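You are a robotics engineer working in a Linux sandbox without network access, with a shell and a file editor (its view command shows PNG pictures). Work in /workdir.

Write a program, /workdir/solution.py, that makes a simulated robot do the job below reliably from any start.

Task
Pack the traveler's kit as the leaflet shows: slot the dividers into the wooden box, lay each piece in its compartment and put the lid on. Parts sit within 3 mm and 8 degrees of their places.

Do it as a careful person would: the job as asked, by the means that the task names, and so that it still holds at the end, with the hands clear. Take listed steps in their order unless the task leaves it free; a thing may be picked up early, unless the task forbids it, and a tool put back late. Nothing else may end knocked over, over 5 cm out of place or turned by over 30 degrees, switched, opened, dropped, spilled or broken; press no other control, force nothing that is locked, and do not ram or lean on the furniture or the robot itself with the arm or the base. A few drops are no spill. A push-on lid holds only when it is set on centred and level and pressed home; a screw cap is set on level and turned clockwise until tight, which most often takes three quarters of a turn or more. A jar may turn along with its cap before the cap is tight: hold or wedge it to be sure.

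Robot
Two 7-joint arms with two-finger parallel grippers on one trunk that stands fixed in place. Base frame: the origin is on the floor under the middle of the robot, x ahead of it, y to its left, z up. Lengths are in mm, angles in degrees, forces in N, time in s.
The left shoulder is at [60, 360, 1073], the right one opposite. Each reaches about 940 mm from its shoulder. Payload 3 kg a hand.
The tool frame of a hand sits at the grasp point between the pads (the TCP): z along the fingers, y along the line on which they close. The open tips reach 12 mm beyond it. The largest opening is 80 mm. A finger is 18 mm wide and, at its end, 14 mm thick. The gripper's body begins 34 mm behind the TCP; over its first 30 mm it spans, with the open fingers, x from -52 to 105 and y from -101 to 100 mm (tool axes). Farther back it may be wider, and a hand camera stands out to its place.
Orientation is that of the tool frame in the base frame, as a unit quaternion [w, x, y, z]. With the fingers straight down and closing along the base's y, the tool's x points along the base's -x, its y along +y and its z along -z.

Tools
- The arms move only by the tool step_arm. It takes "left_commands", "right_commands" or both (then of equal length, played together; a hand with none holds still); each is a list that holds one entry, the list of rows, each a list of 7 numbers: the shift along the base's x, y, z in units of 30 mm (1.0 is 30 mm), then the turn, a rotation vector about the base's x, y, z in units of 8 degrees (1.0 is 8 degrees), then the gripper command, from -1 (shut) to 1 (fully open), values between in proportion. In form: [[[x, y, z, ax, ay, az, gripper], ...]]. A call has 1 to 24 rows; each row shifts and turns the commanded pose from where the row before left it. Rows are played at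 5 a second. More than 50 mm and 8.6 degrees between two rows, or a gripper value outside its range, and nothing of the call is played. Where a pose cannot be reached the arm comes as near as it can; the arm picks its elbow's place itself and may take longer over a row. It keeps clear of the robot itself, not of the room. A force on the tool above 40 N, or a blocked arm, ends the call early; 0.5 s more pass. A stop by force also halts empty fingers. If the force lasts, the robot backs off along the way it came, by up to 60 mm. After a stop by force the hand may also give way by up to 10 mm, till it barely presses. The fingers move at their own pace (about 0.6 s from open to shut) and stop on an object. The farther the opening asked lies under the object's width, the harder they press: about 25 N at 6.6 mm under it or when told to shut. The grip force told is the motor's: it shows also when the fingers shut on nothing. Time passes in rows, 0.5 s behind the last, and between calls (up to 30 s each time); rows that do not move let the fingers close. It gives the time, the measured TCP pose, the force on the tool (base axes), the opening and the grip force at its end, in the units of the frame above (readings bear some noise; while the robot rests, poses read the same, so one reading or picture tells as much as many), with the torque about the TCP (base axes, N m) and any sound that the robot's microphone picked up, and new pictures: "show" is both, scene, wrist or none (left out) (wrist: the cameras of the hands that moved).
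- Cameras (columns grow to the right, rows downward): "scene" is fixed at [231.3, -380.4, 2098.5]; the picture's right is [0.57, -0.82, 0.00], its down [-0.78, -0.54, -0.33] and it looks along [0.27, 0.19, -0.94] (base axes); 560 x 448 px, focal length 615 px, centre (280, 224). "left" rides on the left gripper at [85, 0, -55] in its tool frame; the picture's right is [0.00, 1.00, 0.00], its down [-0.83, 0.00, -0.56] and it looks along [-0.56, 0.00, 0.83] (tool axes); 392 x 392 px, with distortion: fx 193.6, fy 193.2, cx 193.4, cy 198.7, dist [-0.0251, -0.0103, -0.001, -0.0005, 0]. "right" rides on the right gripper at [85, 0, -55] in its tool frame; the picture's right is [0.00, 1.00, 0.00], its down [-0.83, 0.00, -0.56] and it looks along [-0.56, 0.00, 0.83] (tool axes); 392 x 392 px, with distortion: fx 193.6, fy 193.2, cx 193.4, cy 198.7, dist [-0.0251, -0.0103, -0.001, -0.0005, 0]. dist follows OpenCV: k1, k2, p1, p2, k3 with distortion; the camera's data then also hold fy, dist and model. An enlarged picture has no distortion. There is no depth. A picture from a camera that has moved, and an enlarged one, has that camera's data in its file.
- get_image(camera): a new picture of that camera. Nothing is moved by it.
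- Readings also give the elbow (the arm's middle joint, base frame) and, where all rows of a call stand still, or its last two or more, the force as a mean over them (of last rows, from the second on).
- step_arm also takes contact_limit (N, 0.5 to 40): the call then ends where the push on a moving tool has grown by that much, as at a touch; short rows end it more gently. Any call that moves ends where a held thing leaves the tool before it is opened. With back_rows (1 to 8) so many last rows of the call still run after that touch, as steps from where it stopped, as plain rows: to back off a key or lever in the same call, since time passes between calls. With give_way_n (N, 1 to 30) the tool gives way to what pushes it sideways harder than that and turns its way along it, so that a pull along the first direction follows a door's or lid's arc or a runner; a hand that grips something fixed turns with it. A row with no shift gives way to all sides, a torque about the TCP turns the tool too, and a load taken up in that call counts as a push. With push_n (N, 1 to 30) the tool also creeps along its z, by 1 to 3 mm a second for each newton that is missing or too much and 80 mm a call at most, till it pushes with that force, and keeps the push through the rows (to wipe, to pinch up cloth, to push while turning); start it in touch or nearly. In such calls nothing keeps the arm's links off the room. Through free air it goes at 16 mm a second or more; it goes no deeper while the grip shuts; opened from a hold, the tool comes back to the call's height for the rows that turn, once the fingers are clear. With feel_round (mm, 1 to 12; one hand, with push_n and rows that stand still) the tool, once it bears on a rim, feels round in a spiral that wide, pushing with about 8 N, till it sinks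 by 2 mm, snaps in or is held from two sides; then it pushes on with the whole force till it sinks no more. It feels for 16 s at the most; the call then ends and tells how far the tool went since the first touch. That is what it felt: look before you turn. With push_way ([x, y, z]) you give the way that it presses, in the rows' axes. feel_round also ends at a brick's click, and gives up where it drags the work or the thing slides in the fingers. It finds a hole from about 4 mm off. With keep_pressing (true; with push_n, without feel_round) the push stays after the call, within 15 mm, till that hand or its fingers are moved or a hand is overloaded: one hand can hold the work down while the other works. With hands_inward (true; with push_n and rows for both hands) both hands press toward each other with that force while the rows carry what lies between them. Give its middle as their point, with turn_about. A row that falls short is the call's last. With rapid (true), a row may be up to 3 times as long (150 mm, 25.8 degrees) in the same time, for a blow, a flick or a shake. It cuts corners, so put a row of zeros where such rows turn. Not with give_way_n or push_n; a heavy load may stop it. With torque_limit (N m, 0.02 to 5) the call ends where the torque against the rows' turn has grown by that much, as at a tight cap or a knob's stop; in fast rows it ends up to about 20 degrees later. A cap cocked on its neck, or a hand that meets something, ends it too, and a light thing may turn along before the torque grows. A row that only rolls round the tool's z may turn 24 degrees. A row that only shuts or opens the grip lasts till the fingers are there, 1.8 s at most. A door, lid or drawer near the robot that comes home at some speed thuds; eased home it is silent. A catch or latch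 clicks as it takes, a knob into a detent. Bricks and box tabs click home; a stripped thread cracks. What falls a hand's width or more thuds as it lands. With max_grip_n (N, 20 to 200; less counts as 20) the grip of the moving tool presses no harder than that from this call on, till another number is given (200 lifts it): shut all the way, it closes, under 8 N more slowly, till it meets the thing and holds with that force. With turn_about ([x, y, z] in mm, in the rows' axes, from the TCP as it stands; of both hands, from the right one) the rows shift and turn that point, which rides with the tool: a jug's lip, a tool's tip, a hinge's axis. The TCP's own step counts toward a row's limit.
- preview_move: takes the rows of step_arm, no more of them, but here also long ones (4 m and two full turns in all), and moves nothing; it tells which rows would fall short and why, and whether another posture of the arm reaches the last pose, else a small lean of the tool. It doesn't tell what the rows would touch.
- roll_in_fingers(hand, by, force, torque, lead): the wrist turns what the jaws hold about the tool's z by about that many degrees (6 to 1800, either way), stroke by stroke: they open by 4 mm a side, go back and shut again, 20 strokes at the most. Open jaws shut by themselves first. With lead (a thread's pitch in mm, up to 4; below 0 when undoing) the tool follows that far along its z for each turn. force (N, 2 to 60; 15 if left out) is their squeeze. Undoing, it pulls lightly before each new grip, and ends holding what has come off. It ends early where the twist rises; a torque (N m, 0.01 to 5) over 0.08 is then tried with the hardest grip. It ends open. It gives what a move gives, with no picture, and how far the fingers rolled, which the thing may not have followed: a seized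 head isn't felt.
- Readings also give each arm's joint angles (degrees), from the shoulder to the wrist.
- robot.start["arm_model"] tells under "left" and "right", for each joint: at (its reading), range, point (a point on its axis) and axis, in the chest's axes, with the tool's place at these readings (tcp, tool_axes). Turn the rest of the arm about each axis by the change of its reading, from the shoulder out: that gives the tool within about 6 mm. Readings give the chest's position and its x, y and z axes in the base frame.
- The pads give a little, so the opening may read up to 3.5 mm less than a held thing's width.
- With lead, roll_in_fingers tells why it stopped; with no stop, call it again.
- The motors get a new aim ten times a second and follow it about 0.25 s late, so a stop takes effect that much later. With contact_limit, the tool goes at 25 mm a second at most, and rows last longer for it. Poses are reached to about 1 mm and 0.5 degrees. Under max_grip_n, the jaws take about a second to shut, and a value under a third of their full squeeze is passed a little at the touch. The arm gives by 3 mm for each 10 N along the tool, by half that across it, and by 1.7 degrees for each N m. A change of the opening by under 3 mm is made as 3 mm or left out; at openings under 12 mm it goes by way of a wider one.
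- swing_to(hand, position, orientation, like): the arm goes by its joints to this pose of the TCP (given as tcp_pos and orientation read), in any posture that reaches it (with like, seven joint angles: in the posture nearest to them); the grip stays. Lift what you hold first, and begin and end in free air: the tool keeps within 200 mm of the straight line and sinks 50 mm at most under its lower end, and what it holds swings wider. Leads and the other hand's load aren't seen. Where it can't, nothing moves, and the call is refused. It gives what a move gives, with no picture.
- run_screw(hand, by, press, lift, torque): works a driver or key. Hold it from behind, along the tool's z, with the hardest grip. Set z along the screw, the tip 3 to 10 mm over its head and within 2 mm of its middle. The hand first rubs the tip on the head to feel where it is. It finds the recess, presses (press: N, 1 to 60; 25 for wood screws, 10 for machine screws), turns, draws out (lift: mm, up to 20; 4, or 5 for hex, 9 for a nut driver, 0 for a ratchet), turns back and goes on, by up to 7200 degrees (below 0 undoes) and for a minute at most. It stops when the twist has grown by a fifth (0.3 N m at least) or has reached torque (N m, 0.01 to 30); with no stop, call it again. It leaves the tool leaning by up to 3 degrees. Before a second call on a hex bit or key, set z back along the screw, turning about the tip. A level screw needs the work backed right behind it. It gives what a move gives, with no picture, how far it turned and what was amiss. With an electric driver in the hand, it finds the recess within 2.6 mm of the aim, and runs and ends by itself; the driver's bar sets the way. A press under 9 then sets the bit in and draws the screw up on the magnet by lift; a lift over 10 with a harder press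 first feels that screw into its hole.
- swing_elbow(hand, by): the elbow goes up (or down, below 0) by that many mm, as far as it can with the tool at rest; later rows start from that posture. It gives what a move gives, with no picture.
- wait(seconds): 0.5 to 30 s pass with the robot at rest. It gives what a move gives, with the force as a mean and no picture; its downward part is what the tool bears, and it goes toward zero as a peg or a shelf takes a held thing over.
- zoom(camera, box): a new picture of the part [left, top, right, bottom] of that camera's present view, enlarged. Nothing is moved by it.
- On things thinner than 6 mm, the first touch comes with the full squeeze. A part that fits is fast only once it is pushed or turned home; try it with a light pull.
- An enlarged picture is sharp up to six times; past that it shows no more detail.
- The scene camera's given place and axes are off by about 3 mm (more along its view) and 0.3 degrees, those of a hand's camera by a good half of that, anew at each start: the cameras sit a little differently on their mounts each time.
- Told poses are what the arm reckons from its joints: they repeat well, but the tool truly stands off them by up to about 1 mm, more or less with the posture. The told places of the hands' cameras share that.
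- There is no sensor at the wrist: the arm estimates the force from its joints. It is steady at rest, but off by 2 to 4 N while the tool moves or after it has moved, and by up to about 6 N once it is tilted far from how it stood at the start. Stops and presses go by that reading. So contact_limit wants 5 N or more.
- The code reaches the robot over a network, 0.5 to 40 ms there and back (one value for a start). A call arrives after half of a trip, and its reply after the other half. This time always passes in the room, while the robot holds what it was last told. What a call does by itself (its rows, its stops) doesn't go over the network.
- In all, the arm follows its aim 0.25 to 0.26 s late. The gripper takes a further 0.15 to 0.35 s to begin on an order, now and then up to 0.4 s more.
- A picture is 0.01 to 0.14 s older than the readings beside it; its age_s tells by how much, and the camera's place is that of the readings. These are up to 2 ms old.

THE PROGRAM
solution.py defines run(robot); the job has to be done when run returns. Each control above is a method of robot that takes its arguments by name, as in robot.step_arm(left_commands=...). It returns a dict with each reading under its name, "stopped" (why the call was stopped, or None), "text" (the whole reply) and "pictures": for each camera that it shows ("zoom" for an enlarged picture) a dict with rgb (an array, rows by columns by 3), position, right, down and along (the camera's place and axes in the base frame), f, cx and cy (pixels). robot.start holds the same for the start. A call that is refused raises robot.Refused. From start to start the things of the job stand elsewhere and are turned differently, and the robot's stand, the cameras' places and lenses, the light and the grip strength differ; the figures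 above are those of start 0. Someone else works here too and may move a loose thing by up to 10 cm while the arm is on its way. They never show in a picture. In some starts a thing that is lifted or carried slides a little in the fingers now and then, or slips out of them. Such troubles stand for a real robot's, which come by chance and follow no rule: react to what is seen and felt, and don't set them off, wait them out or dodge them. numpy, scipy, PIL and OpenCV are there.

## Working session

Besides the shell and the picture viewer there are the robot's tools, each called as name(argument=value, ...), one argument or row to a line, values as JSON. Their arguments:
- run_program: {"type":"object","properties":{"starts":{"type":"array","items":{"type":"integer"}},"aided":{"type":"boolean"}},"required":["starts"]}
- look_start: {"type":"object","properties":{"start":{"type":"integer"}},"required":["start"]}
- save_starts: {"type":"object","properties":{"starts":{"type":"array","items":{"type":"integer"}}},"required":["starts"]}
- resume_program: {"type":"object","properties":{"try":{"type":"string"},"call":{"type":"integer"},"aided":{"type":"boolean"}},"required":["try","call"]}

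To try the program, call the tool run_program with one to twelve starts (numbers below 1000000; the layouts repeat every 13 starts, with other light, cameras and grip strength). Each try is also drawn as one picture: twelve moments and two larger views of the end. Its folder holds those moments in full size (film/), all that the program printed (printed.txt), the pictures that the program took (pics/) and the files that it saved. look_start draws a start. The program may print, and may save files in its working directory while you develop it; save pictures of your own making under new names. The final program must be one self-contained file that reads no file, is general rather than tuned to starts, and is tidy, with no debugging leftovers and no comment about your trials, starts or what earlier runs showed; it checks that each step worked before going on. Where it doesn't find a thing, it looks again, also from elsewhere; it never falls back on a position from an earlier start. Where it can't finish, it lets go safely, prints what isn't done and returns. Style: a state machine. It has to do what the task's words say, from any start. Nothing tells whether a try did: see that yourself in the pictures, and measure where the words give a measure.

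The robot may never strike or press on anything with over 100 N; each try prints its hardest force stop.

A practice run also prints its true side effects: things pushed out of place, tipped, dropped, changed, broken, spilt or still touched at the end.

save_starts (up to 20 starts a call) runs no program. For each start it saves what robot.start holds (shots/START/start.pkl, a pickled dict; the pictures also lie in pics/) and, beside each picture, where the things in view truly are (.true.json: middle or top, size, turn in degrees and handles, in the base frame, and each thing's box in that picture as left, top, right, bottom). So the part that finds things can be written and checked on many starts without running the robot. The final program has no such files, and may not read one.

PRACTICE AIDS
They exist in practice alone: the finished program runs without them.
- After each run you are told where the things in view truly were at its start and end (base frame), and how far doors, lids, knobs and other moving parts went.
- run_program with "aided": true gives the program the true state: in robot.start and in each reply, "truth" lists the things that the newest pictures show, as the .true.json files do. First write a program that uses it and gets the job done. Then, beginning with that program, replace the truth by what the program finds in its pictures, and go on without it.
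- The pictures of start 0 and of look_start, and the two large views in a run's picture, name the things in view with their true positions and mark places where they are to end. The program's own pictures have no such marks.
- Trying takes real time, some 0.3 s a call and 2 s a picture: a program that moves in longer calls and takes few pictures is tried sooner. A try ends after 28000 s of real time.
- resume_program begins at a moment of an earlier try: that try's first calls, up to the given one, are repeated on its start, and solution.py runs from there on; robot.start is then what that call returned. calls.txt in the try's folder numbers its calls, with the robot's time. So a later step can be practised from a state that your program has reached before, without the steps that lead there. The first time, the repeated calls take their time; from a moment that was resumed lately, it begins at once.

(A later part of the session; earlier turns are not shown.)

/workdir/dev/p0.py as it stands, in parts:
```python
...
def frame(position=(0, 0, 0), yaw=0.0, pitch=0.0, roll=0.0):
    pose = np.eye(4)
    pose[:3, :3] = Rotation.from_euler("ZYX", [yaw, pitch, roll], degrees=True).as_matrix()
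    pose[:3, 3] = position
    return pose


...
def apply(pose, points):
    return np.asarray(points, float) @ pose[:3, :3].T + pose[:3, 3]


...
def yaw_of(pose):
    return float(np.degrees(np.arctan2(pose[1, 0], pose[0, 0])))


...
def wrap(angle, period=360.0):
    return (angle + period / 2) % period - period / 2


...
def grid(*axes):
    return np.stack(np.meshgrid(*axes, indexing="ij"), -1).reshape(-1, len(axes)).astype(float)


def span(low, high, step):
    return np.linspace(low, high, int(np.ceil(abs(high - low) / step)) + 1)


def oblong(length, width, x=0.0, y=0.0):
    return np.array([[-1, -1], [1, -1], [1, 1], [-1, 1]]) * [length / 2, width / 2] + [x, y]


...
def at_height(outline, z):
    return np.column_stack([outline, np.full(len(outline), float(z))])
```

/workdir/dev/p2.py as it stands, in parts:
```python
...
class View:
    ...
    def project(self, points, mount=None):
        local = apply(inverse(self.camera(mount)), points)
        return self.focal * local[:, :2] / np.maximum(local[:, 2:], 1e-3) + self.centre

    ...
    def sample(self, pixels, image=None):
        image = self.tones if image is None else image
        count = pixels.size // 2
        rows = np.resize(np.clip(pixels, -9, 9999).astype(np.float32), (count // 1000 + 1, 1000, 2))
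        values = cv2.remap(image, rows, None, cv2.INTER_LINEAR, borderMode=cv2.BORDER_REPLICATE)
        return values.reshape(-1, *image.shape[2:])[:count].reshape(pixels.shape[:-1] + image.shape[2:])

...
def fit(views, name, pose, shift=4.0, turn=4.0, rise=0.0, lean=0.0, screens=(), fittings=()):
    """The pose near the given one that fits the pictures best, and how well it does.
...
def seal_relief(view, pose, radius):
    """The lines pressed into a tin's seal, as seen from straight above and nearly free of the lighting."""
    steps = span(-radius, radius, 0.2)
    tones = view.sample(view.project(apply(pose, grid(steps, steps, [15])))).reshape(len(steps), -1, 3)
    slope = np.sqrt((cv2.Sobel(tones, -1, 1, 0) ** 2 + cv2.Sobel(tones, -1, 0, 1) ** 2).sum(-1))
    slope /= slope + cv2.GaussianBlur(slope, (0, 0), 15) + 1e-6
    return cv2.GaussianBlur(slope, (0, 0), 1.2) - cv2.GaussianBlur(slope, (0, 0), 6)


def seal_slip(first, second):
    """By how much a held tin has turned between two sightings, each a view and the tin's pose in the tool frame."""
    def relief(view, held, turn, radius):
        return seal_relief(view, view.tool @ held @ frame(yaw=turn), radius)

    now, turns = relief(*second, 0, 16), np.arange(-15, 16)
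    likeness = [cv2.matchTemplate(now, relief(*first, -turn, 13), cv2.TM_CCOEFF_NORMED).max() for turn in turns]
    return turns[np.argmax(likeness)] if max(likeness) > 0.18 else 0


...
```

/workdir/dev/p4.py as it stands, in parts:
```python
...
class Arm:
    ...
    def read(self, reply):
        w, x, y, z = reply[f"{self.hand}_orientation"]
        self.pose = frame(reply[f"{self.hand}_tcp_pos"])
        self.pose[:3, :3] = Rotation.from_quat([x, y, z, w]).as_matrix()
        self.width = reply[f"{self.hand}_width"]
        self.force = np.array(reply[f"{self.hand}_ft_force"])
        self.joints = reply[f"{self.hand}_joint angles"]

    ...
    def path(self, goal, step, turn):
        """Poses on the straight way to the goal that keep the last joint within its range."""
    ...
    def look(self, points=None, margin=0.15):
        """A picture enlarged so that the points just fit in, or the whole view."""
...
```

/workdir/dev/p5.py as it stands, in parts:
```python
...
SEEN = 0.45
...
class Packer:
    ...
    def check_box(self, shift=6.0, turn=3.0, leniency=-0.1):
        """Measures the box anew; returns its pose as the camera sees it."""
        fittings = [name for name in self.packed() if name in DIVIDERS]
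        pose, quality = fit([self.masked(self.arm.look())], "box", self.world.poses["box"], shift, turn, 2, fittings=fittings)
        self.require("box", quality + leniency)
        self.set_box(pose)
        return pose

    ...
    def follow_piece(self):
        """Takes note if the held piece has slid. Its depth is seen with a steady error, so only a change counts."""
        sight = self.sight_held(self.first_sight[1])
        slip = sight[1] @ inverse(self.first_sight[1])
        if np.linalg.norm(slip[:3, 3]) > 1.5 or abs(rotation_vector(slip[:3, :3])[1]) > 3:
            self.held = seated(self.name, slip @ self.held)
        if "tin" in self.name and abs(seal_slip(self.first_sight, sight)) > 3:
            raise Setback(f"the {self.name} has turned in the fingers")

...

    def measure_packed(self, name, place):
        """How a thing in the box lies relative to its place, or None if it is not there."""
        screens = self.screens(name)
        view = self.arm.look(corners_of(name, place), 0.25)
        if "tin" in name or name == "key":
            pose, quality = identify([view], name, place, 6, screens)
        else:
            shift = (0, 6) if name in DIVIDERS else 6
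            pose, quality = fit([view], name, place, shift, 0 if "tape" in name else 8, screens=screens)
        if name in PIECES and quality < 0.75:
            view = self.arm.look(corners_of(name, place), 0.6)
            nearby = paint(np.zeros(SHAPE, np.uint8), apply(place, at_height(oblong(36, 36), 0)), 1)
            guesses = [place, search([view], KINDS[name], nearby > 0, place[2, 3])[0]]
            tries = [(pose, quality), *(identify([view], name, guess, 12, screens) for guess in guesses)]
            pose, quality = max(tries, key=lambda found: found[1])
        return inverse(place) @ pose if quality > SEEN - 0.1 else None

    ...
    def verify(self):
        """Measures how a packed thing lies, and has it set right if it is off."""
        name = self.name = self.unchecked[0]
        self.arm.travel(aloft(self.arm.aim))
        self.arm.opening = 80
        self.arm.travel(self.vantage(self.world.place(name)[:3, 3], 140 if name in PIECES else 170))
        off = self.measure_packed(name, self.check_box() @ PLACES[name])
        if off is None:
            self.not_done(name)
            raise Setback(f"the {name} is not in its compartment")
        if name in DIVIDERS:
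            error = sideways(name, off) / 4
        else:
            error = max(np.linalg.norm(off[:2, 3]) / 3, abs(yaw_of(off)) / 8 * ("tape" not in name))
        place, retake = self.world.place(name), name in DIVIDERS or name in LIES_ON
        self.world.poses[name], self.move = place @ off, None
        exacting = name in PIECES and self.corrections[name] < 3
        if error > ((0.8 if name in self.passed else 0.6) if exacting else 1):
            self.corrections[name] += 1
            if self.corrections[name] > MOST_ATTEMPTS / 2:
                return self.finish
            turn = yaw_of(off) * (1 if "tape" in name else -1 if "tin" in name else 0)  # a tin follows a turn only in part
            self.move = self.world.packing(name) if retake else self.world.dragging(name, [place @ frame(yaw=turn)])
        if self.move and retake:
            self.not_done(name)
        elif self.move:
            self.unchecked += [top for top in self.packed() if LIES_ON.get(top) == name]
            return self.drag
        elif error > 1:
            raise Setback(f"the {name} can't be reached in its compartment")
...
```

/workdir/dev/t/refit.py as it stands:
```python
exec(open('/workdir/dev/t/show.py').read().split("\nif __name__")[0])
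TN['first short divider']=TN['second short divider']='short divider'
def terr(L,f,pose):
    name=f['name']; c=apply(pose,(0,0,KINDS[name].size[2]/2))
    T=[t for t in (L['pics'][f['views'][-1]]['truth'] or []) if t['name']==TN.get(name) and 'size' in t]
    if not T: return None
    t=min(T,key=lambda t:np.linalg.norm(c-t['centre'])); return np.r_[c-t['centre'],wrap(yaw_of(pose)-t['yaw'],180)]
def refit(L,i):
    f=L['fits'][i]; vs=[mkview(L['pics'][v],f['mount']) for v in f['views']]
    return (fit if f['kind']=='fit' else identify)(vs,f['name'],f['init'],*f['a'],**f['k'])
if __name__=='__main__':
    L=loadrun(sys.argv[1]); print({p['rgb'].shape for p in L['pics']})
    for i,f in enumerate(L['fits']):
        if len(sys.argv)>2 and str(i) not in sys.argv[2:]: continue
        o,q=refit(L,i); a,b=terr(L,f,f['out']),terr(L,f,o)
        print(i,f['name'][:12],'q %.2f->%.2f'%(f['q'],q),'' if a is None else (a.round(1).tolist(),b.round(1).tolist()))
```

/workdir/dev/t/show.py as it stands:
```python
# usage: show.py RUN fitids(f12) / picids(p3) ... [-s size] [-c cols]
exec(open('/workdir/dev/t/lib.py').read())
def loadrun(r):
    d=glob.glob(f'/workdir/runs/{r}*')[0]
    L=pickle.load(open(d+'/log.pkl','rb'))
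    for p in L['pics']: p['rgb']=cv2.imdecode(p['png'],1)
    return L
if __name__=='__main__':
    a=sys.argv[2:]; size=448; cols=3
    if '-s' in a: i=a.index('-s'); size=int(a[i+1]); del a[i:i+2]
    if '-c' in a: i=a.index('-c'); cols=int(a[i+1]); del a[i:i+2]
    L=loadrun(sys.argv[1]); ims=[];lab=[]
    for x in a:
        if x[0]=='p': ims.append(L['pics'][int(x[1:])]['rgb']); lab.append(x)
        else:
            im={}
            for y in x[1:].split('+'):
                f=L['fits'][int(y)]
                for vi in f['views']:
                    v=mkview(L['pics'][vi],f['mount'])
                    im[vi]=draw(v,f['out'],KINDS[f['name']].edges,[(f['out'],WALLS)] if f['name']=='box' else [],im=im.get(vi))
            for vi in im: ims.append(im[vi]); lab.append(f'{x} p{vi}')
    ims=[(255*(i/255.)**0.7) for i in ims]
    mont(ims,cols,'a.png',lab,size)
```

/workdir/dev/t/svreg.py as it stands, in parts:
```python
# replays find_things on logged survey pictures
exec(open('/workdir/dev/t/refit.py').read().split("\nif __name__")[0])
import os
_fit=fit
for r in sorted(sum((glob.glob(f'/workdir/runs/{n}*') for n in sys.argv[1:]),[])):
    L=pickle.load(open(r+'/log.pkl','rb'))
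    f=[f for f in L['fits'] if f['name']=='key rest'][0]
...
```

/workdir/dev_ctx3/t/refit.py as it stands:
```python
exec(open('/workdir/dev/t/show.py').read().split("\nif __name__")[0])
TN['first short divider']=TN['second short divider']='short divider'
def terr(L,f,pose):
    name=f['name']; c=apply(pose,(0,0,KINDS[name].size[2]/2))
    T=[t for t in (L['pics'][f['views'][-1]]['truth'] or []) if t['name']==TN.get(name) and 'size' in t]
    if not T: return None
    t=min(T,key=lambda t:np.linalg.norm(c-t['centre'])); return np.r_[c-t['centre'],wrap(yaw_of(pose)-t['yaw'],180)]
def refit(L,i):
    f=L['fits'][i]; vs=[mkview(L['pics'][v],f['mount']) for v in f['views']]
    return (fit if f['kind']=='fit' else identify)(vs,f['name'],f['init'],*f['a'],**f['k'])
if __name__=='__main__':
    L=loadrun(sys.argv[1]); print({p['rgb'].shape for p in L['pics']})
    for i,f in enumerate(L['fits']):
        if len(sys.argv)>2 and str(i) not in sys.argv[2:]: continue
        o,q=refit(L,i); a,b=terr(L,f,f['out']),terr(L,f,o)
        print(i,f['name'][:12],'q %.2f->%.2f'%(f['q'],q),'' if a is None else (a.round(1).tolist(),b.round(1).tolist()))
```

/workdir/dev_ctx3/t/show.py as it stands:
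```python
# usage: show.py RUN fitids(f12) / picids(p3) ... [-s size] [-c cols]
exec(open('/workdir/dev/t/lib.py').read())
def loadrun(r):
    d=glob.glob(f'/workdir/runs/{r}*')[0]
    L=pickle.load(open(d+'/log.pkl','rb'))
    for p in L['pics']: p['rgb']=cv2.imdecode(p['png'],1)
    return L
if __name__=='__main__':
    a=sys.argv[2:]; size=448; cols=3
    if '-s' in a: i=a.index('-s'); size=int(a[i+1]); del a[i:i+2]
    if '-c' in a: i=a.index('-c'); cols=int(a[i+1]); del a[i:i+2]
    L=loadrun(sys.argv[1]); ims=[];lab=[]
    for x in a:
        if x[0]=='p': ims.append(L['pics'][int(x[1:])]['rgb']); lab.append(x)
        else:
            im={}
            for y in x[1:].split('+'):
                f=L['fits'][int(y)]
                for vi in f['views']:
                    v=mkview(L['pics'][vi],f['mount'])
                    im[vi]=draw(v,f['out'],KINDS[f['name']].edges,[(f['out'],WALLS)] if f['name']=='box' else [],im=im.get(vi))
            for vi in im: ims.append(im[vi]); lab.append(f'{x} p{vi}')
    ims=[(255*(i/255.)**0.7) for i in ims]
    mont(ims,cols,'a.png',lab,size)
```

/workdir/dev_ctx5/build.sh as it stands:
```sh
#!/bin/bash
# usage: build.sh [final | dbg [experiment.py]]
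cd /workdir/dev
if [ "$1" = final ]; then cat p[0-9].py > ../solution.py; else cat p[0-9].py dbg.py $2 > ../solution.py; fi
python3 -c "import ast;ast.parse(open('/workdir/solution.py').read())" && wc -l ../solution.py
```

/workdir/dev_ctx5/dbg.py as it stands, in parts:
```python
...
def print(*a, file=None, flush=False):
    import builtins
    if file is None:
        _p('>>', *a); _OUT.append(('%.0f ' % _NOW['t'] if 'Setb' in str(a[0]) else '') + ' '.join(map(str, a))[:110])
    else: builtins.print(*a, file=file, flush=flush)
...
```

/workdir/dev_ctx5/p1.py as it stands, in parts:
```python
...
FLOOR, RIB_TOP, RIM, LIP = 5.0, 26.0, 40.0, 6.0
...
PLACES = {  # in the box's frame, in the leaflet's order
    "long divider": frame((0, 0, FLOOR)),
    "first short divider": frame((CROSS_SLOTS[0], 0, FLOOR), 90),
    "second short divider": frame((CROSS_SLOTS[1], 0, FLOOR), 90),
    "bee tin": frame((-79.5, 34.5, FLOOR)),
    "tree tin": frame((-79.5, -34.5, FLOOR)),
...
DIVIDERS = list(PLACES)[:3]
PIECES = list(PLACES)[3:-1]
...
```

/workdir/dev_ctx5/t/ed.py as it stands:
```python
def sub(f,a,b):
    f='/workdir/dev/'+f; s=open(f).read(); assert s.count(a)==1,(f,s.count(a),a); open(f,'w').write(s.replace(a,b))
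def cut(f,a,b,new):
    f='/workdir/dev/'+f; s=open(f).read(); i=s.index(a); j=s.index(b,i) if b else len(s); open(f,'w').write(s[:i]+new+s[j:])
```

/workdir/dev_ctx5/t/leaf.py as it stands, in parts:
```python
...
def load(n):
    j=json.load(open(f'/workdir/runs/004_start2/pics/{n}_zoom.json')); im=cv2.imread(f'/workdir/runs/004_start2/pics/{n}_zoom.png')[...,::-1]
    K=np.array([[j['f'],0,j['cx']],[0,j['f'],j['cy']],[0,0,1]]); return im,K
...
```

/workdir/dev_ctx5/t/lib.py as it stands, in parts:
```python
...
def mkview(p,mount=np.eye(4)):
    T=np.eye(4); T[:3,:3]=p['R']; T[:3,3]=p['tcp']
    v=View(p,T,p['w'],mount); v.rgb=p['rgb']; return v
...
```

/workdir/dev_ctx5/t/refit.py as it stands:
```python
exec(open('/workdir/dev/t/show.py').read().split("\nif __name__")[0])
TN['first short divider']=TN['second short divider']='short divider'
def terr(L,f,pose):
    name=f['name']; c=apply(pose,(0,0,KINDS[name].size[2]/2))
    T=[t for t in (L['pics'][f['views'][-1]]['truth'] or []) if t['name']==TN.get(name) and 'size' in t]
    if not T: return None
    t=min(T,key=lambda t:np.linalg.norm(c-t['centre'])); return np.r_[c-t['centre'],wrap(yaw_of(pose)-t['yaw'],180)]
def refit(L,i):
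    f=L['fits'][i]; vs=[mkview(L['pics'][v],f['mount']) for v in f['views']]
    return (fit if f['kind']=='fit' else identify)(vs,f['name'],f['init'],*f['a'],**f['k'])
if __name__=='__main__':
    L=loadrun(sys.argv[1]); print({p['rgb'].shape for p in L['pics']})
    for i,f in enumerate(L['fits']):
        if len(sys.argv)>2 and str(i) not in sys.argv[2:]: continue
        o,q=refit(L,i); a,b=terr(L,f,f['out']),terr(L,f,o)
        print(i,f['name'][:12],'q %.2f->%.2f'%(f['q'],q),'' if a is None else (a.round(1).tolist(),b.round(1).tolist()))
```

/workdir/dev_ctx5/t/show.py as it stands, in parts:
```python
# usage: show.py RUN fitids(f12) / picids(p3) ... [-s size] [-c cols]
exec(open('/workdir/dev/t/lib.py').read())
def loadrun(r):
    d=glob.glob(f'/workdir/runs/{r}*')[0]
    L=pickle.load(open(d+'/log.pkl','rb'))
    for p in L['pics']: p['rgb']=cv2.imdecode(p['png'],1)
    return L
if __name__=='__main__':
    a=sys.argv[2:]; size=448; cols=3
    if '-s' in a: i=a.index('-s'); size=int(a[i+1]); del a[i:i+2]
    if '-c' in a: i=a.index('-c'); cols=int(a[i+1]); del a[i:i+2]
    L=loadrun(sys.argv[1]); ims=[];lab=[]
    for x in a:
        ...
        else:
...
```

View /workdir/view/a.png

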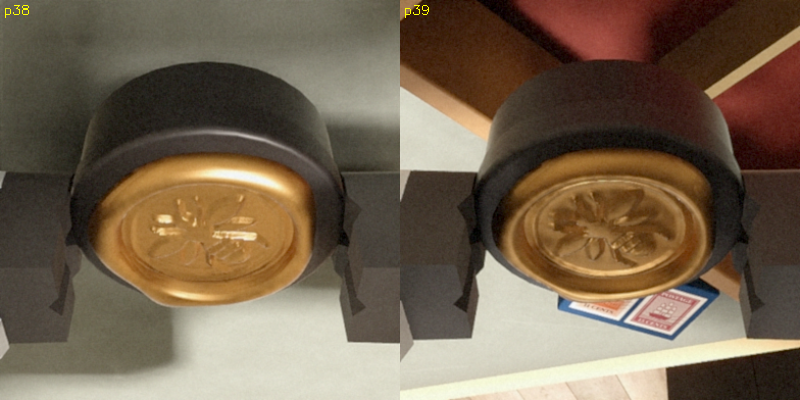

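```bash
cd /workdir && cat > dev/t/heldturn2.py <<'EOF'
exec(open('/workdir/dev/t/refit.py').read().split("\nif __name__")[0])
import os
pairs=[]
for r in sorted(sum((glob.glob(f'/workdir/runs/{n}*') for n in ('019','020','022','023','026')),[])):
    if not os.path.exists(r+'/log.pkl'): continue
    L=pickle.load(open(r+'/log.pkl','rb')); prev=None
    for f in L['fits']:
        if f['kind']!='held' or 'tin' not in f['name']: continue
        p=L['pics'][f['views'][0]]; p['rgb']=cv2.imdecode(p['png'],1); v=mkview(p,f['mount']); pose=f['out']
        T=[t for t in p['truth'] or [] if t['name']==TN[f['name']]]
        tr=wrap(T[0]['yaw']-yaw_of(pose)) if T else np.nan
        if prev and prev[0]==f['name']: pairs.append((prev[1],prev[2],v,pose,tr-prev[3])); prev=None
        else: prev=(f['name'],v,pose,tr)
def rel(view,pose,R,mode,hp,z):
    xs=span(-R,R,0.2); tones=view.sample(view.project(apply(pose,grid(xs,xs,[z])))).reshape(len(xs),len(xs),3)
    g=np.sqrt((cv2.Sobel(tones,-1,1,0)**2+cv2.Sobel(tones,-1,0,1)**2).sum(-1))
    if mode==0: g=g/(g+cv2.GaussianBlur(g,(0,0),15))
    if mode==1: g=g/(g+cv2.GaussianBlur(g,(0,0),4))
    if mode==2: g=np.minimum(g,np.percentile(g,75))
    return cv2.GaussianBlur(g,(0,0),hp[0])-cv2.GaussianBlur(g,(0,0),hp[1])
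for mode in (0,1,2):
  for hp in ((1.2,6),(1,3),(2,12)):
    for R in (9,13,18):
        E=[];S=[]
        for v0,p0,v1,p1,tr in pairs:
            a=rel(v1,p1,R+3,mode,hp,15); turns=np.arange(-12,13,2)
            sc=[cv2.matchTemplate(a,rel(v0,p0@frame(yaw=-t),R,mode,hp,15),cv2.TM_CCOEFF_NORMED).max() for t in turns]
            E.append(turns[np.argmax(sc)]-tr); S.append(max(sc))
        E=np.array(E); print(mode,hp,R,'n>2.6:',(np.abs(E)>2.6).sum(),'of',len(E),'rms %.1f'%np.sqrt(np.nanmean(E**2)),'slipped',[round(e) for e,p in zip(E,pairs) if abs(p[4])>3],flush=True)
EOF
OMP_NUM_THREADS=1 timeout 550 python3 dev/t/heldturn2.py
```

```text
0 (1.2, 6) 9 n>2.6: 3 of 66 rms 2.1 slipped [-2, -1, 0, 0, 3]
0 (1.2, 6) 13 n>2.6: 3 of 66 rms 1.3 slipped [2, -1, 2, 0, -3]
0 (1.2, 6) 18 n>2.6: 6 of 66 rms 2.4 slipped [8, 13, 4, 0, -7]
0 (1, 3) 9 n>2.6: 2 of 66 rms 1.5 slipped [-2, -1, 0, 0, 1]
0 (1, 3) 13 n>2.6: 6 of 66 rms 2.3 slipped [2, -5, 2, 0, 1]
0 (1, 3) 18 n>2.6: 6 of 66 rms 2.3 slipped [8, 13, 4, -2, -5]
0 (2, 12) 9 n>2.6: 3 of 66 rms 2.1 slipped [-2, -1, 0, 0, 3]
0 (2, 12) 13 n>2.6: 5 of 66 rms 2.1 slipped [4, 1, 2, -2, -1]
0 (2, 12) 18 n>2.6: 6 of 66 rms 2.8 slipped [8, 13, 6, -2, -7]
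1 (1.2, 6) 9 n>2.6: 4 of 66 rms 1.9 slipped [10, -1, 0, 0, 3]
1 (1.2, 6) 13 n>2.6: 5 of 66 rms 2.4 slipped [2, -3, 2, 0, 7]
1 (1.2, 6) 18 n>2.6: 7 of 66 rms 2.8 slipped [8, 13, 4, 0, -7]
1 (1, 3) 9 n>2.6: 2 of 66 rms 1.0 slipped [-2, -1, 0, 0, 1]
1 (1, 3) 13 n>2.6: 8 of 66 rms 2.8 slipped [2, 5, 2, 0, 1]
1 (1, 3) 18 n>2.6: 5 of 66 rms 2.2 slipped [8, 1, 4, -2, -5]
1 (2, 12) 9 n>2.6: 4 of 66 rms 2.2 slipped [-2, -1, 0, 0, 5]
1 (2, 12) 13 n>2.6: 3 of 66 rms 2.2 slipped [2, -1, 2, 0, -15]
1 (2, 12) 18 n>2.6: 6 of 66 rms 2.4 slipped [8, 13, 4, 0, -7]
2 (1.2, 6) 9 n>2.6: 3 of 66 rms 2.1 slipped [-2, -1, 0, 0, 3]
2 (1.2, 6) 13 n>2.6: 4 of 66 rms 1.7 slipped [2, -3, 2, 0, -3]
2 (1.2, 6) 18 n>2.6: 7 of 66 rms 2.4 slipped [8, 13, 4, -2, -7]
2 (1, 3) 9 n>2.6: 2 of 66 rms 2.0 slipped [-2, -1, 0, 0, 1]
2 (1, 3) 13 n>2.6: 7 of 66 rms 3.0 slipped [2, -5, 2, 0, -15]
2 (1, 3) 18 n>2.6: 5 of 66 rms 2.4 slipped [8, 13, 2, -2, -9]
2 (2, 12) 9 n>2.6: 3 of 66 rms 2.3 slipped [-2, -1, 0, 0, 3]
2 (2, 12) 13 n>2.6: 3 of 66 rms 2.7 slipped [2, 15, 2, -2, 1]
2 (2, 12) 18 n>2.6: 6 of 66 rms 2.3 slipped [6, 13, 4, -2, -7]
```

```bash
cd /workdir && python3 - <<'EOF'
exec(open('/workdir/dev/t/ed.py').read())
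sub('p2.py','''    slope /= slope + cv2.GaussianBlur(slope, (0, 0), 15) + 1e-6
    return cv2.GaussianBlur(slope, (0, 0), 1.2) - cv2.GaussianBlur(slope, (0, 0), 6)''','''    slope /= slope + cv2.GaussianBlur(slope, (0, 0), 4) + 1e-6
    return cv2.GaussianBlur(slope, (0, 0), 1) - cv2.GaussianBlur(slope, (0, 0), 3)''')
sub('p2.py','''    now, turns = relief(*second, 0, 16), np.arange(-15, 16)
    likeness = [cv2.matchTemplate(now, relief(*first, -turn, 13), cv2.TM_CCOEFF_NORMED).max() for turn in turns]
    return turns[np.argmax(likeness)] if max(likeness) > 0.18 else 0
''','''    now = relief(*second, 0, 12)
    return max(range(-12, 13), key=lambda turn: cv2.matchTemplate(now, relief(*first, -turn, 9), cv2.TM_CCOEFF_NORMED).max())
''')
sub('p5.py','''        if "tin" in self.name and abs(seal_slip(self.first_sight, sight)) > 3:
''','''        if "tin" in self.name and self.doubts["seal"] < 2 and abs(seal_slip(self.first_sight, sight)) > 3:
            self.doubts["seal"] += 1
''')
sub('p5.py','''turn = yaw_of(off) * (1 if "tape" in name else -1 if "tin" in name else 0)  # a tin follows a turn only in part''',
'''stubborn = "tin" in name and self.corrections[name] > 1  # a tin may follow the fingers' turn only in part
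            turn = yaw_of(off) * (1 if "tape" in name else -1 if stubborn else 0)''')
sub('p5.py','''        off = self.measure_packed(name, self.check_box() @ PLACES[name])
''','''        off = self.measure_packed(name, self.sight_place(name))
''')
sub('p5.py','''    def measure_packed(self, name, place):''','''    def sight_place(self, name):
        """A packed thing's place as the camera sees it; that of a piece is told by the walls right round it."""
        box = self.check_box()
        if name in PIECES:
            view = self.arm.look(apply(box @ frame((*PLACES[name][:2, 3], RIM)), at_height(oblong(96, 80), 0)), 0.05)
            closer, quality = fit([view], "box", box, 3, 0, fittings=DIVIDERS)
            box = closer if quality > SEEN else box
        return box @ PLACES[name]

    def measure_packed(self, name, place):''')
EOF
dev/build.sh dbg
```

```text
2082 ../solution.py
```

run_program(
  starts=[48,31,36,38],
  aided=true,
)

```text
start 48: the program ran to its end; ended at 681 s after 532 calls; force stops 0; side effects: none; picture: runs/027_start48/film.png
truly, at the start (base frame, mm): keepsake box middle [778.0, -140.0, 760.0], turned 78.0 degrees; long divider middle [670.0, 150.0, 755.0], turned -97.0 degrees; short divider middle [602.0, 159.0, 755.0], turned -97.0 degrees; short divider middle [636.0, 155.0, 755.0], turned -97.0 degrees; bee seal tin middle [915.0, -200.0, 748.0], turned 169.0 degrees; tree seal tin middle [600.0, -487.0, 748.0], turned 44.0 degrees; teal washi tape middle [673.0, -336.0, 747.0], turned -7.0 degrees; postage stamp box middle [802.0, -320.0, 748.0], turned 177.0 degrees; pink ticket bundle middle [592.0, -380.0, 748.0], turned 179.0 degrees; manila tag bundle middle [900.0, -484.0, 747.0],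 turned -163.0 degrees; red washi tape middle [711.0, -440.0, 747.0], turned 116.0 degrees; little brass key middle [587.0, -82.0, 753.0], turned -78.0 degrees; keepsake box lid middle [805.0, 138.0, 756.0], turned -91.0 degrees; divider rest middle [636.0, 155.0, 746.0], turned -97.0 degrees; teal box inner wall middle [735.0, 327.0, 741.0], turned to -0.0 degrees (shut 90.0, open 0.0); key rest middle [586.0, -81.0, 745.0], turned -78.0 degrees
truly, at the end (base frame, mm): keepsake box middle [747.0, -118.0, 760.0], turned 98.0 degrees; long divider middle [747.0, -118.0, 756.0], turned 98.0 degrees; short divider middle [753.0, -163.0, 756.0], turned -172.0 degrees; short divider middle [744.0, -94.0, 756.0], turned -172.0 degrees; bee seal tin middle [722.0, -200.0, 753.0], turned 97.0 degrees; postage stamp box middle [782.0, -124.0, 753.0], turned 98.0 degrees; little brass key middle [771.0, -42.0, 762.0], turned 98.0 degrees; keepsake box lid middle [747.0, -118.0, 790.0], turned -82.0 degrees; teal box left front ear middle [607.0, 387.0, 741.0], turned to -0.0 degrees (shut 90.0, open 0.0); teal box left side middle [606.0, 489.0, 741.0], turned to 0.0 degrees (shut 90.0, open 0.0); teal box left back ear middle [607.0, 590.0, 741.0], turned to 0.0 degrees (shut 90.0, open 0.0); key rest middle [586.0, -81.0, 745.0], turned -78.0 degrees; teal box front wall middle [735.0, 387.0, 741.0], turned to -0.0 degrees (shut 90.0, open 0.0); teal box middle [735.0, 489.0, 741.0], turned 0.0 degrees; teal box wall top middle [735.0, 357.0, 741.0], turned to -0.0 degrees (shut 90.0, open 0.0); teal box inner wall middle [735.0, 327.0, 741.0], turned to -0.0 degrees (shut 90.0, open 0.0)
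truly, parts that move: teal box inner wall turns from 90 (shut) to 0 (open) degrees: -0 at the start, -0 to -0 on the way, -0 at the end; teal box left front ear turns from 90 (shut) to 0 (open) degrees: -0 at the start, -0 to -0 on the way, -0 at the end; teal box left side turns from 90 (shut) to 0 (open) degrees: 0 at the start, 0 to 0 on the way, 0 at the end; teal box left back ear turns from 90 (shut) to 0 (open) degrees: 0 at the start, 0 to 0 on the way, 0 at the end; teal box wall top turns from 90 (shut) to 0 (open) degrees: -0 at the start, -0 to -0 on the way, -0 at the end; teal box front wall turns from 90 (shut) to 0 (open) degrees: -0 at the start, -0 to -0 on the way, -0 at the end
594 tree [0.6 2.1] -1
pics 128 cpu 18

start 31: the program ran to its end; ended at 671 s after 567 calls; force stops 0; side effects: none; picture: runs/027_start31/film.png
truly, at the start (base frame, mm): keepsake box middle [750.0, -150.0, 760.0], turned -93.0 degrees; long divider middle [688.0, 114.0, 755.0], turned -78.0 degrees; short divider middle [621.0, 100.0, 755.0], turned -78.0 degrees; short divider middle [654.0, 107.0, 755.0], turned -78.0 degrees; bee seal tin middle [882.0, -303.0, 748.0], turned -91.0 degrees; tree seal tin middle [715.0, -486.0, 748.0], turned -117.0 degrees; teal washi tape middle [647.0, -407.0, 747.0], turned -81.0 degrees; postage stamp box middle [867.0, -479.0, 748.0], turned 154.0 degrees; pink ticket bundle middle [629.0, -330.0, 748.0], turned 179.0 degrees; manila tag bundle middle [741.0, -406.0, 747.0], turned 152.0 degrees; red washi tape middle [727.0, -328.0, 747.0], turned 53.0 degrees; little brass key middle [593.0, -64.0, 753.0], turned -63.0 degrees; keepsake box lid middle [820.0, 151.0, 756.0], turned -90.0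 degrees; key rest middle [591.0, -63.0, 745.0], turned -63.0 degrees; divider rest middle [654.0, 107.0, 746.0], turned -78.0 degrees; teal box left front ear middle [607.0, 387.0, 741.0], turned to -0.0 degrees (shut 90.0, open 0.0)
truly, at the end (base frame, mm): keepsake box middle [750.0, -148.0, 760.0], turned -93.0 degrees; long divider middle [749.0, -149.0, 756.0], turned -93.0 degrees; short divider middle [749.0, -172.0, 756.0], turned 178.0 degrees; short divider middle [751.0, -103.0, 756.0], turned 177.0 degrees; bee seal tin middle [786.0, -70.0, 753.0], turned -93.0 degrees; tree seal tin middle [719.0, -67.0, 753.0], turned -93.0 degrees; teal washi tape middle [784.0, -139.0, 752.0], turned -174.0 degrees; postage stamp box middle [716.0, -137.0, 753.0], turned -92.0 degrees; pink ticket bundle middle [781.0, -218.0, 753.0], turned -93.0 degrees; manila tag bundle middle [712.0, -215.0, 752.0], turned -92.0 degrees; red washi tape middle [784.0, -139.0, 767.0], turned -39.0 degrees; little brass key middle [713.0, -218.0, 762.0], turned -93.0 degrees; keepsake box lid middle [750.0, -149.0, 790.0], turned -93.0 degrees; teal box left front ear middle [607.0, 387.0, 741.0], turned to -0.0 degrees (shut 90.0, open 0.0); teal box left side middle [606.0, 489.0, 741.0], turned to 0.0 degrees (shut 90.0, open 0.0); key rest middle [591.0, -63.0, 745.0], turned -63.0 degrees
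truly, parts that move: teal box left front ear turns from 90 (shut) to 0 (open) degrees: -0 at the start, -0 to -0 on the way, -0 at the end; teal box left side turns from 90 (shut) to 0 (open) degrees: 0 at the start, 0 to 0 on the way, 0 at the end; teal box front wall turns from 90 (shut) to 0 (open) degrees: -0 at the start, -0 to -0 on the way, -0 at the end; teal box inner wall turns from 90 (shut) to 0 (open) degrees: -0 at the start, -0 to -0 on the way, -0 at the end; teal box wall top turns from 90 (shut) to 0 (open) degrees: -0 at the start, -0 to -0 on the way, -0 at the end
288 tree [-3.4  4.1] 0
371 Setback: the stamp box is not where it was.
pics 135 cpu 19

start 36: the program ran to its end; ended at 668 s after 546 calls; force stops 0; side effects: none; picture: runs/027_start36/film.png
truly, at the start (base frame, mm): keepsake box middle [822.0, -175.0, 760.0], turned -94.0 degrees; long divider middle [681.0, 100.0, 755.0], turned -98.0 degrees; short divider middle [613.0, 109.0, 755.0], turned -98.0 degrees; short divider middle [647.0, 104.0, 755.0], turned -98.0 degrees; bee seal tin middle [896.0, -469.0, 748.0], turned 110.0 degrees; tree seal tin middle [586.0, -432.0, 748.0], turned -15.0 degrees; teal washi tape middle [693.0, -348.0, 747.0], turned 130.0 degrees; postage stamp box middle [684.0, -201.0, 748.0], turned -83.0 degrees; pink ticket bundle middle [707.0, -427.0, 748.0], turned 46.0 degrees; manila tag bundle middle [858.0, -379.0, 747.0], turned 159.0 degrees; red washi tape middle [698.0, -513.0, 747.0], turned 148.0 degrees; little brass key middle [594.0, -101.0, 753.0], turned -77.0 degrees; keepsake box lid middle [826.0, 84.0, 756.0], turned -89.0 degrees; divider rest middle [647.0, 104.0, 746.0], turned -98.0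 degrees; teal box left front ear middle [607.0, 337.0, 741.0], turned to -0.0 degrees (shut 90.0, open 0.0); teal box inner wall middle [735.0, 277.0, 741.0], turned to -0.0 degrees (shut 90.0, open 0.0)
truly, at the end (base frame, mm): keepsake box middle [713.0, -163.0, 760.0], turned -93.0 degrees; long divider middle [712.0, -163.0, 756.0], turned -93.0 degrees; short divider middle [711.0, -187.0, 756.0], turned 177.0 degrees; short divider middle [714.0, -118.0, 756.0], turned 177.0 degrees; bee seal tin middle [750.0, -85.0, 753.0], turned -92.0 degrees; teal washi tape middle [747.0, -154.0, 752.0], turned -173.0 degrees; postage stamp box middle [678.0, -151.0, 753.0], turned -92.0 degrees; pink ticket bundle middle [743.0, -232.0, 753.0], turned -93.0 degrees; manila tag bundle middle [675.0, -231.0, 752.0], turned -93.0 degrees; little brass key middle [676.0, -232.0, 762.0], turned -92.0 degrees; keepsake box lid middle [713.0, -164.0, 790.0], turned -93.0 degrees; teal box left side middle [606.0, 439.0, 741.0], turned to 0.0 degrees (shut 90.0, open 0.0); teal box left front ear middle [607.0, 337.0, 741.0], turned to -0.0 degrees (shut 90.0, open 0.0); teal box left back ear middle [607.0, 540.0, 741.0], turned to 0.0 degrees (shut 90.0, open 0.0); key rest middle [593.0, -100.0, 745.0], turned -77.0 degrees; teal box left lid wing middle [616.0, 643.0, 741.0], turned to 0.0 degrees (shut 90.0, open 0.0)
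truly, parts that move: teal box left front ear turns from 90 (shut) to 0 (open) degrees: -0 at the start, -0 to -0 on the way, -0 at the end; teal box inner wall turns from 90 (shut) to 0 (open) degrees: -0 at the start, -0 to -0 on the way, -0 at the end; teal box left side turns from 90 (shut) to 0 (open) degrees: 0 at the start, 0 to 0 on the way, 0 at the end; teal box left back ear turns from 90 (shut) to 0 (open) degrees: 0 at the start, 0 to 0 on the way, 0 at the end; teal box wall top turns from 90 (shut) to 0 (open) degrees: -0 at the start, -0 to -0 on the way, -0 at the end; teal box left lid wing turns from 90 (shut) to 0 (open) degrees: 0 at the start, 0 to 0 on the way, 0 at the end
299 bee  [ 0.2 -2.8] 0
pics 132 cpu 20

start 38: the program ran to its end; ended at 646 s after 525 calls; force stops 0; side effects: none; picture: runs/027_start38/film.png
truly, at the start (base frame, mm): keepsake box middle [775.0, -137.0, 760.0], turned -86.0 degrees; long divider middle [689.0, 146.0, 755.0], turned -77.0 degrees; short divider middle [623.0, 131.0, 755.0], turned -77.0 degrees; short divider middle [656.0, 139.0, 755.0], turned -77.0 degrees; bee seal tin middle [892.0, -321.0, 748.0], turned 44.0 degrees; tree seal tin middle [646.0, -256.0, 748.0], turned -50.0 degrees; teal washi tape middle [608.0, -353.0, 747.0], turned 137.0 degrees; postage stamp box middle [620.0, -162.0, 748.0], turned -90.0 degrees; pink ticket bundle middle [692.0, -425.0, 748.0], turned 68.0 degrees; manila tag bundle middle [794.0, -384.0, 747.0], turned -18.0 degrees; red washi tape middle [908.0, -162.0, 747.0], turned -176.0 degrees; little brass key middle [610.0, -80.0, 753.0], turned -112.0 degrees; keepsake box lid middle [825.0, 146.0, 756.0], turned -87.0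 degrees; divider rest middle [656.0, 139.0, 746.0], turned -77.0 degrees; key rest middle [610.0, -79.0, 745.0], turned -112.0 degrees; teal box left front ear middle [607.0, 387.0, 741.0], turned to -0.0 degrees (shut 90.0, open 0.0)
truly, at the end (base frame, mm): keepsake box middle [741.0, -116.0, 760.0], turned -86.0 degrees; long divider middle [741.0, -116.0, 756.0], turned -86.0 degrees; short divider middle [743.0, -140.0, 756.0], turned -176.0 degrees; short divider middle [738.0, -71.0, 756.0], turned -176.0 degrees; bee seal tin middle [770.0, -34.0, 753.0], turned -85.0 degrees; tree seal tin middle [700.0, -39.0, 753.0], turned -85.0 degrees; teal washi tape middle [774.0, -103.0, 752.0], turned 51.0 degrees; postage stamp box middle [706.0, -108.0, 753.0], turned -86.0 degrees; pink ticket bundle middle [780.0, -182.0, 753.0], turned -86.0 degrees; manila tag bundle middle [711.0, -186.0, 752.0], turned -86.0 degrees; little brass key middle [711.0, -190.0, 762.0], turned -87.0 degrees; keepsake box lid middle [742.0, -116.0, 790.0], turned -86.0 degrees; teal box left front ear middle [607.0, 387.0, 741.0], turned to -0.0 degrees (shut 90.0, open 0.0); teal box left side middle [606.0, 489.0, 741.0], turned to 0.0 degrees (shut 90.0, open 0.0); teal box left back ear middle [607.0, 590.0, 741.0], turned to 0.0 degrees (shut 90.0, open 0.0); key rest middle [610.0, -79.0, 745.0], turned -112.0 degrees
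truly, parts that move: teal box left front ear turns from 90 (shut) to 0 (open) degrees: -0 at the start, -0 to -0 on the way, -0 at the end; teal box left side turns from 90 (shut) to 0 (open) degrees: 0 at the start, 0 to 0 on the way, 0 at the end; teal box left back ear turns from 90 (shut) to 0 (open) degrees: 0 at the start, 0 to 0 on the way, 0 at the end; teal box inner wall turns from 90 (shut) to 0 (open) degrees: -0 at the start, -0 to -0 on the way, -0 at the end; teal box wall top turns from 90 (shut) to 0 (open) degrees: -0 at the start, -0 to -0 on the way, -0 at the end
408 pink [-1.9 -0.5] 0
pics 130 cpu 20
```

```bash
cd /workdir && ls && wc -l dev/p*.py && python3 dev/t/ev.py 027
```

```text
dev
dev_ctx3
dev_ctx4
dev_ctx5
pics
runs
shots
solution.py
start0
view
  100 dev/p0.py
  160 dev/p1.py
  398 dev/p2.py
  459 dev/p3.py
  183 dev/p4.py
  654 dev/p5.py
 1954 total
27_start31 bee  -0.2,-0.9>-0.5,-0.5 T-0.1,-1.0/0 | tree -3.4,4.1>-0.1,0.6 T-0.1,1.0/0 | teal 0.3,-1.0 T0.1,0.1 | stam 0.7,0.4>0.8,0.8 T0.9,1.1/0 | pink -0.6,-0.6>-0.6,-0.2 T-0.5,0.6/0 | mani -0.7,0.7>-0.8,0.6 T-0.4,0.5/0 | red  0.1,-0.7>0.0,-0.6 T-0.0,-0.9 | key 1.0,0.1 T2.0,1.6/0
27_start36 bee  0.2,-2.8>-1.1,-0.2 T0.0,-0.8/0 | tree 0.3,0.0>-0.2,-0.5 T-0.1,-0.9/0 | teal -0.4,-0.4 T0.0,-0.9 | stam -0.0,0.2>0.1,0.2 T0.0,-1.0/0 | pink -1.0,-0.0>-1.0,-0.1 T-1.4,-1.5/0 | mani 1.0,0.5>1.1,0.4 T0.6,-0.5/0 | red  -0.8,0.4>-0.7,0.4 T-1.0,0.0 | key 0.4,0.7 T1.1,0.6/0
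27_start38 bee  -0.4,0.6>-0.2,0.9 T-0.4,-0.1/1 | tree 0.1,-0.8>0.3,-0.9 T-0.1,-1.2/1 | teal -0.2,-0.7 T-0.1,-0.7 | stam 0.6,0.5>0.7,0.7 T0.2,0.1/0 | pink -1.9,-0.5>-1.1,0.4 T-1.5,0.0/0 | mani -1.2,0.5>-1.2,0.6 T-1.2,-0.1/0 | red  -0.4,-0.9>-0.4,-0.9 T-0.3,-1.7 | key 0.9,-0.9 T2.3,-0.4/0
27_start48 bee  1.5,0.2>1.4,0.4 T1.5,1.1/0 | tree 0.4,1.8>0.6,2.1 T0.6,2.7/-1 | teal 0.6,-1.3 T0.8,-0.9 | stam -0.1,-0.4>0.2,-0.2 T-0.1,0.6/0 | pink 1.0,-0.6>1.1,-0.5 T1.2,-0.7/0 | mani 0.6,-0.9>0.5,-0.8 T1.0,-0.2/0 | red  -0.2,-0.4>0.1,-0.5 T0.0,0.2 | key 1.4,-0.9 T2.6,0.6/0
```

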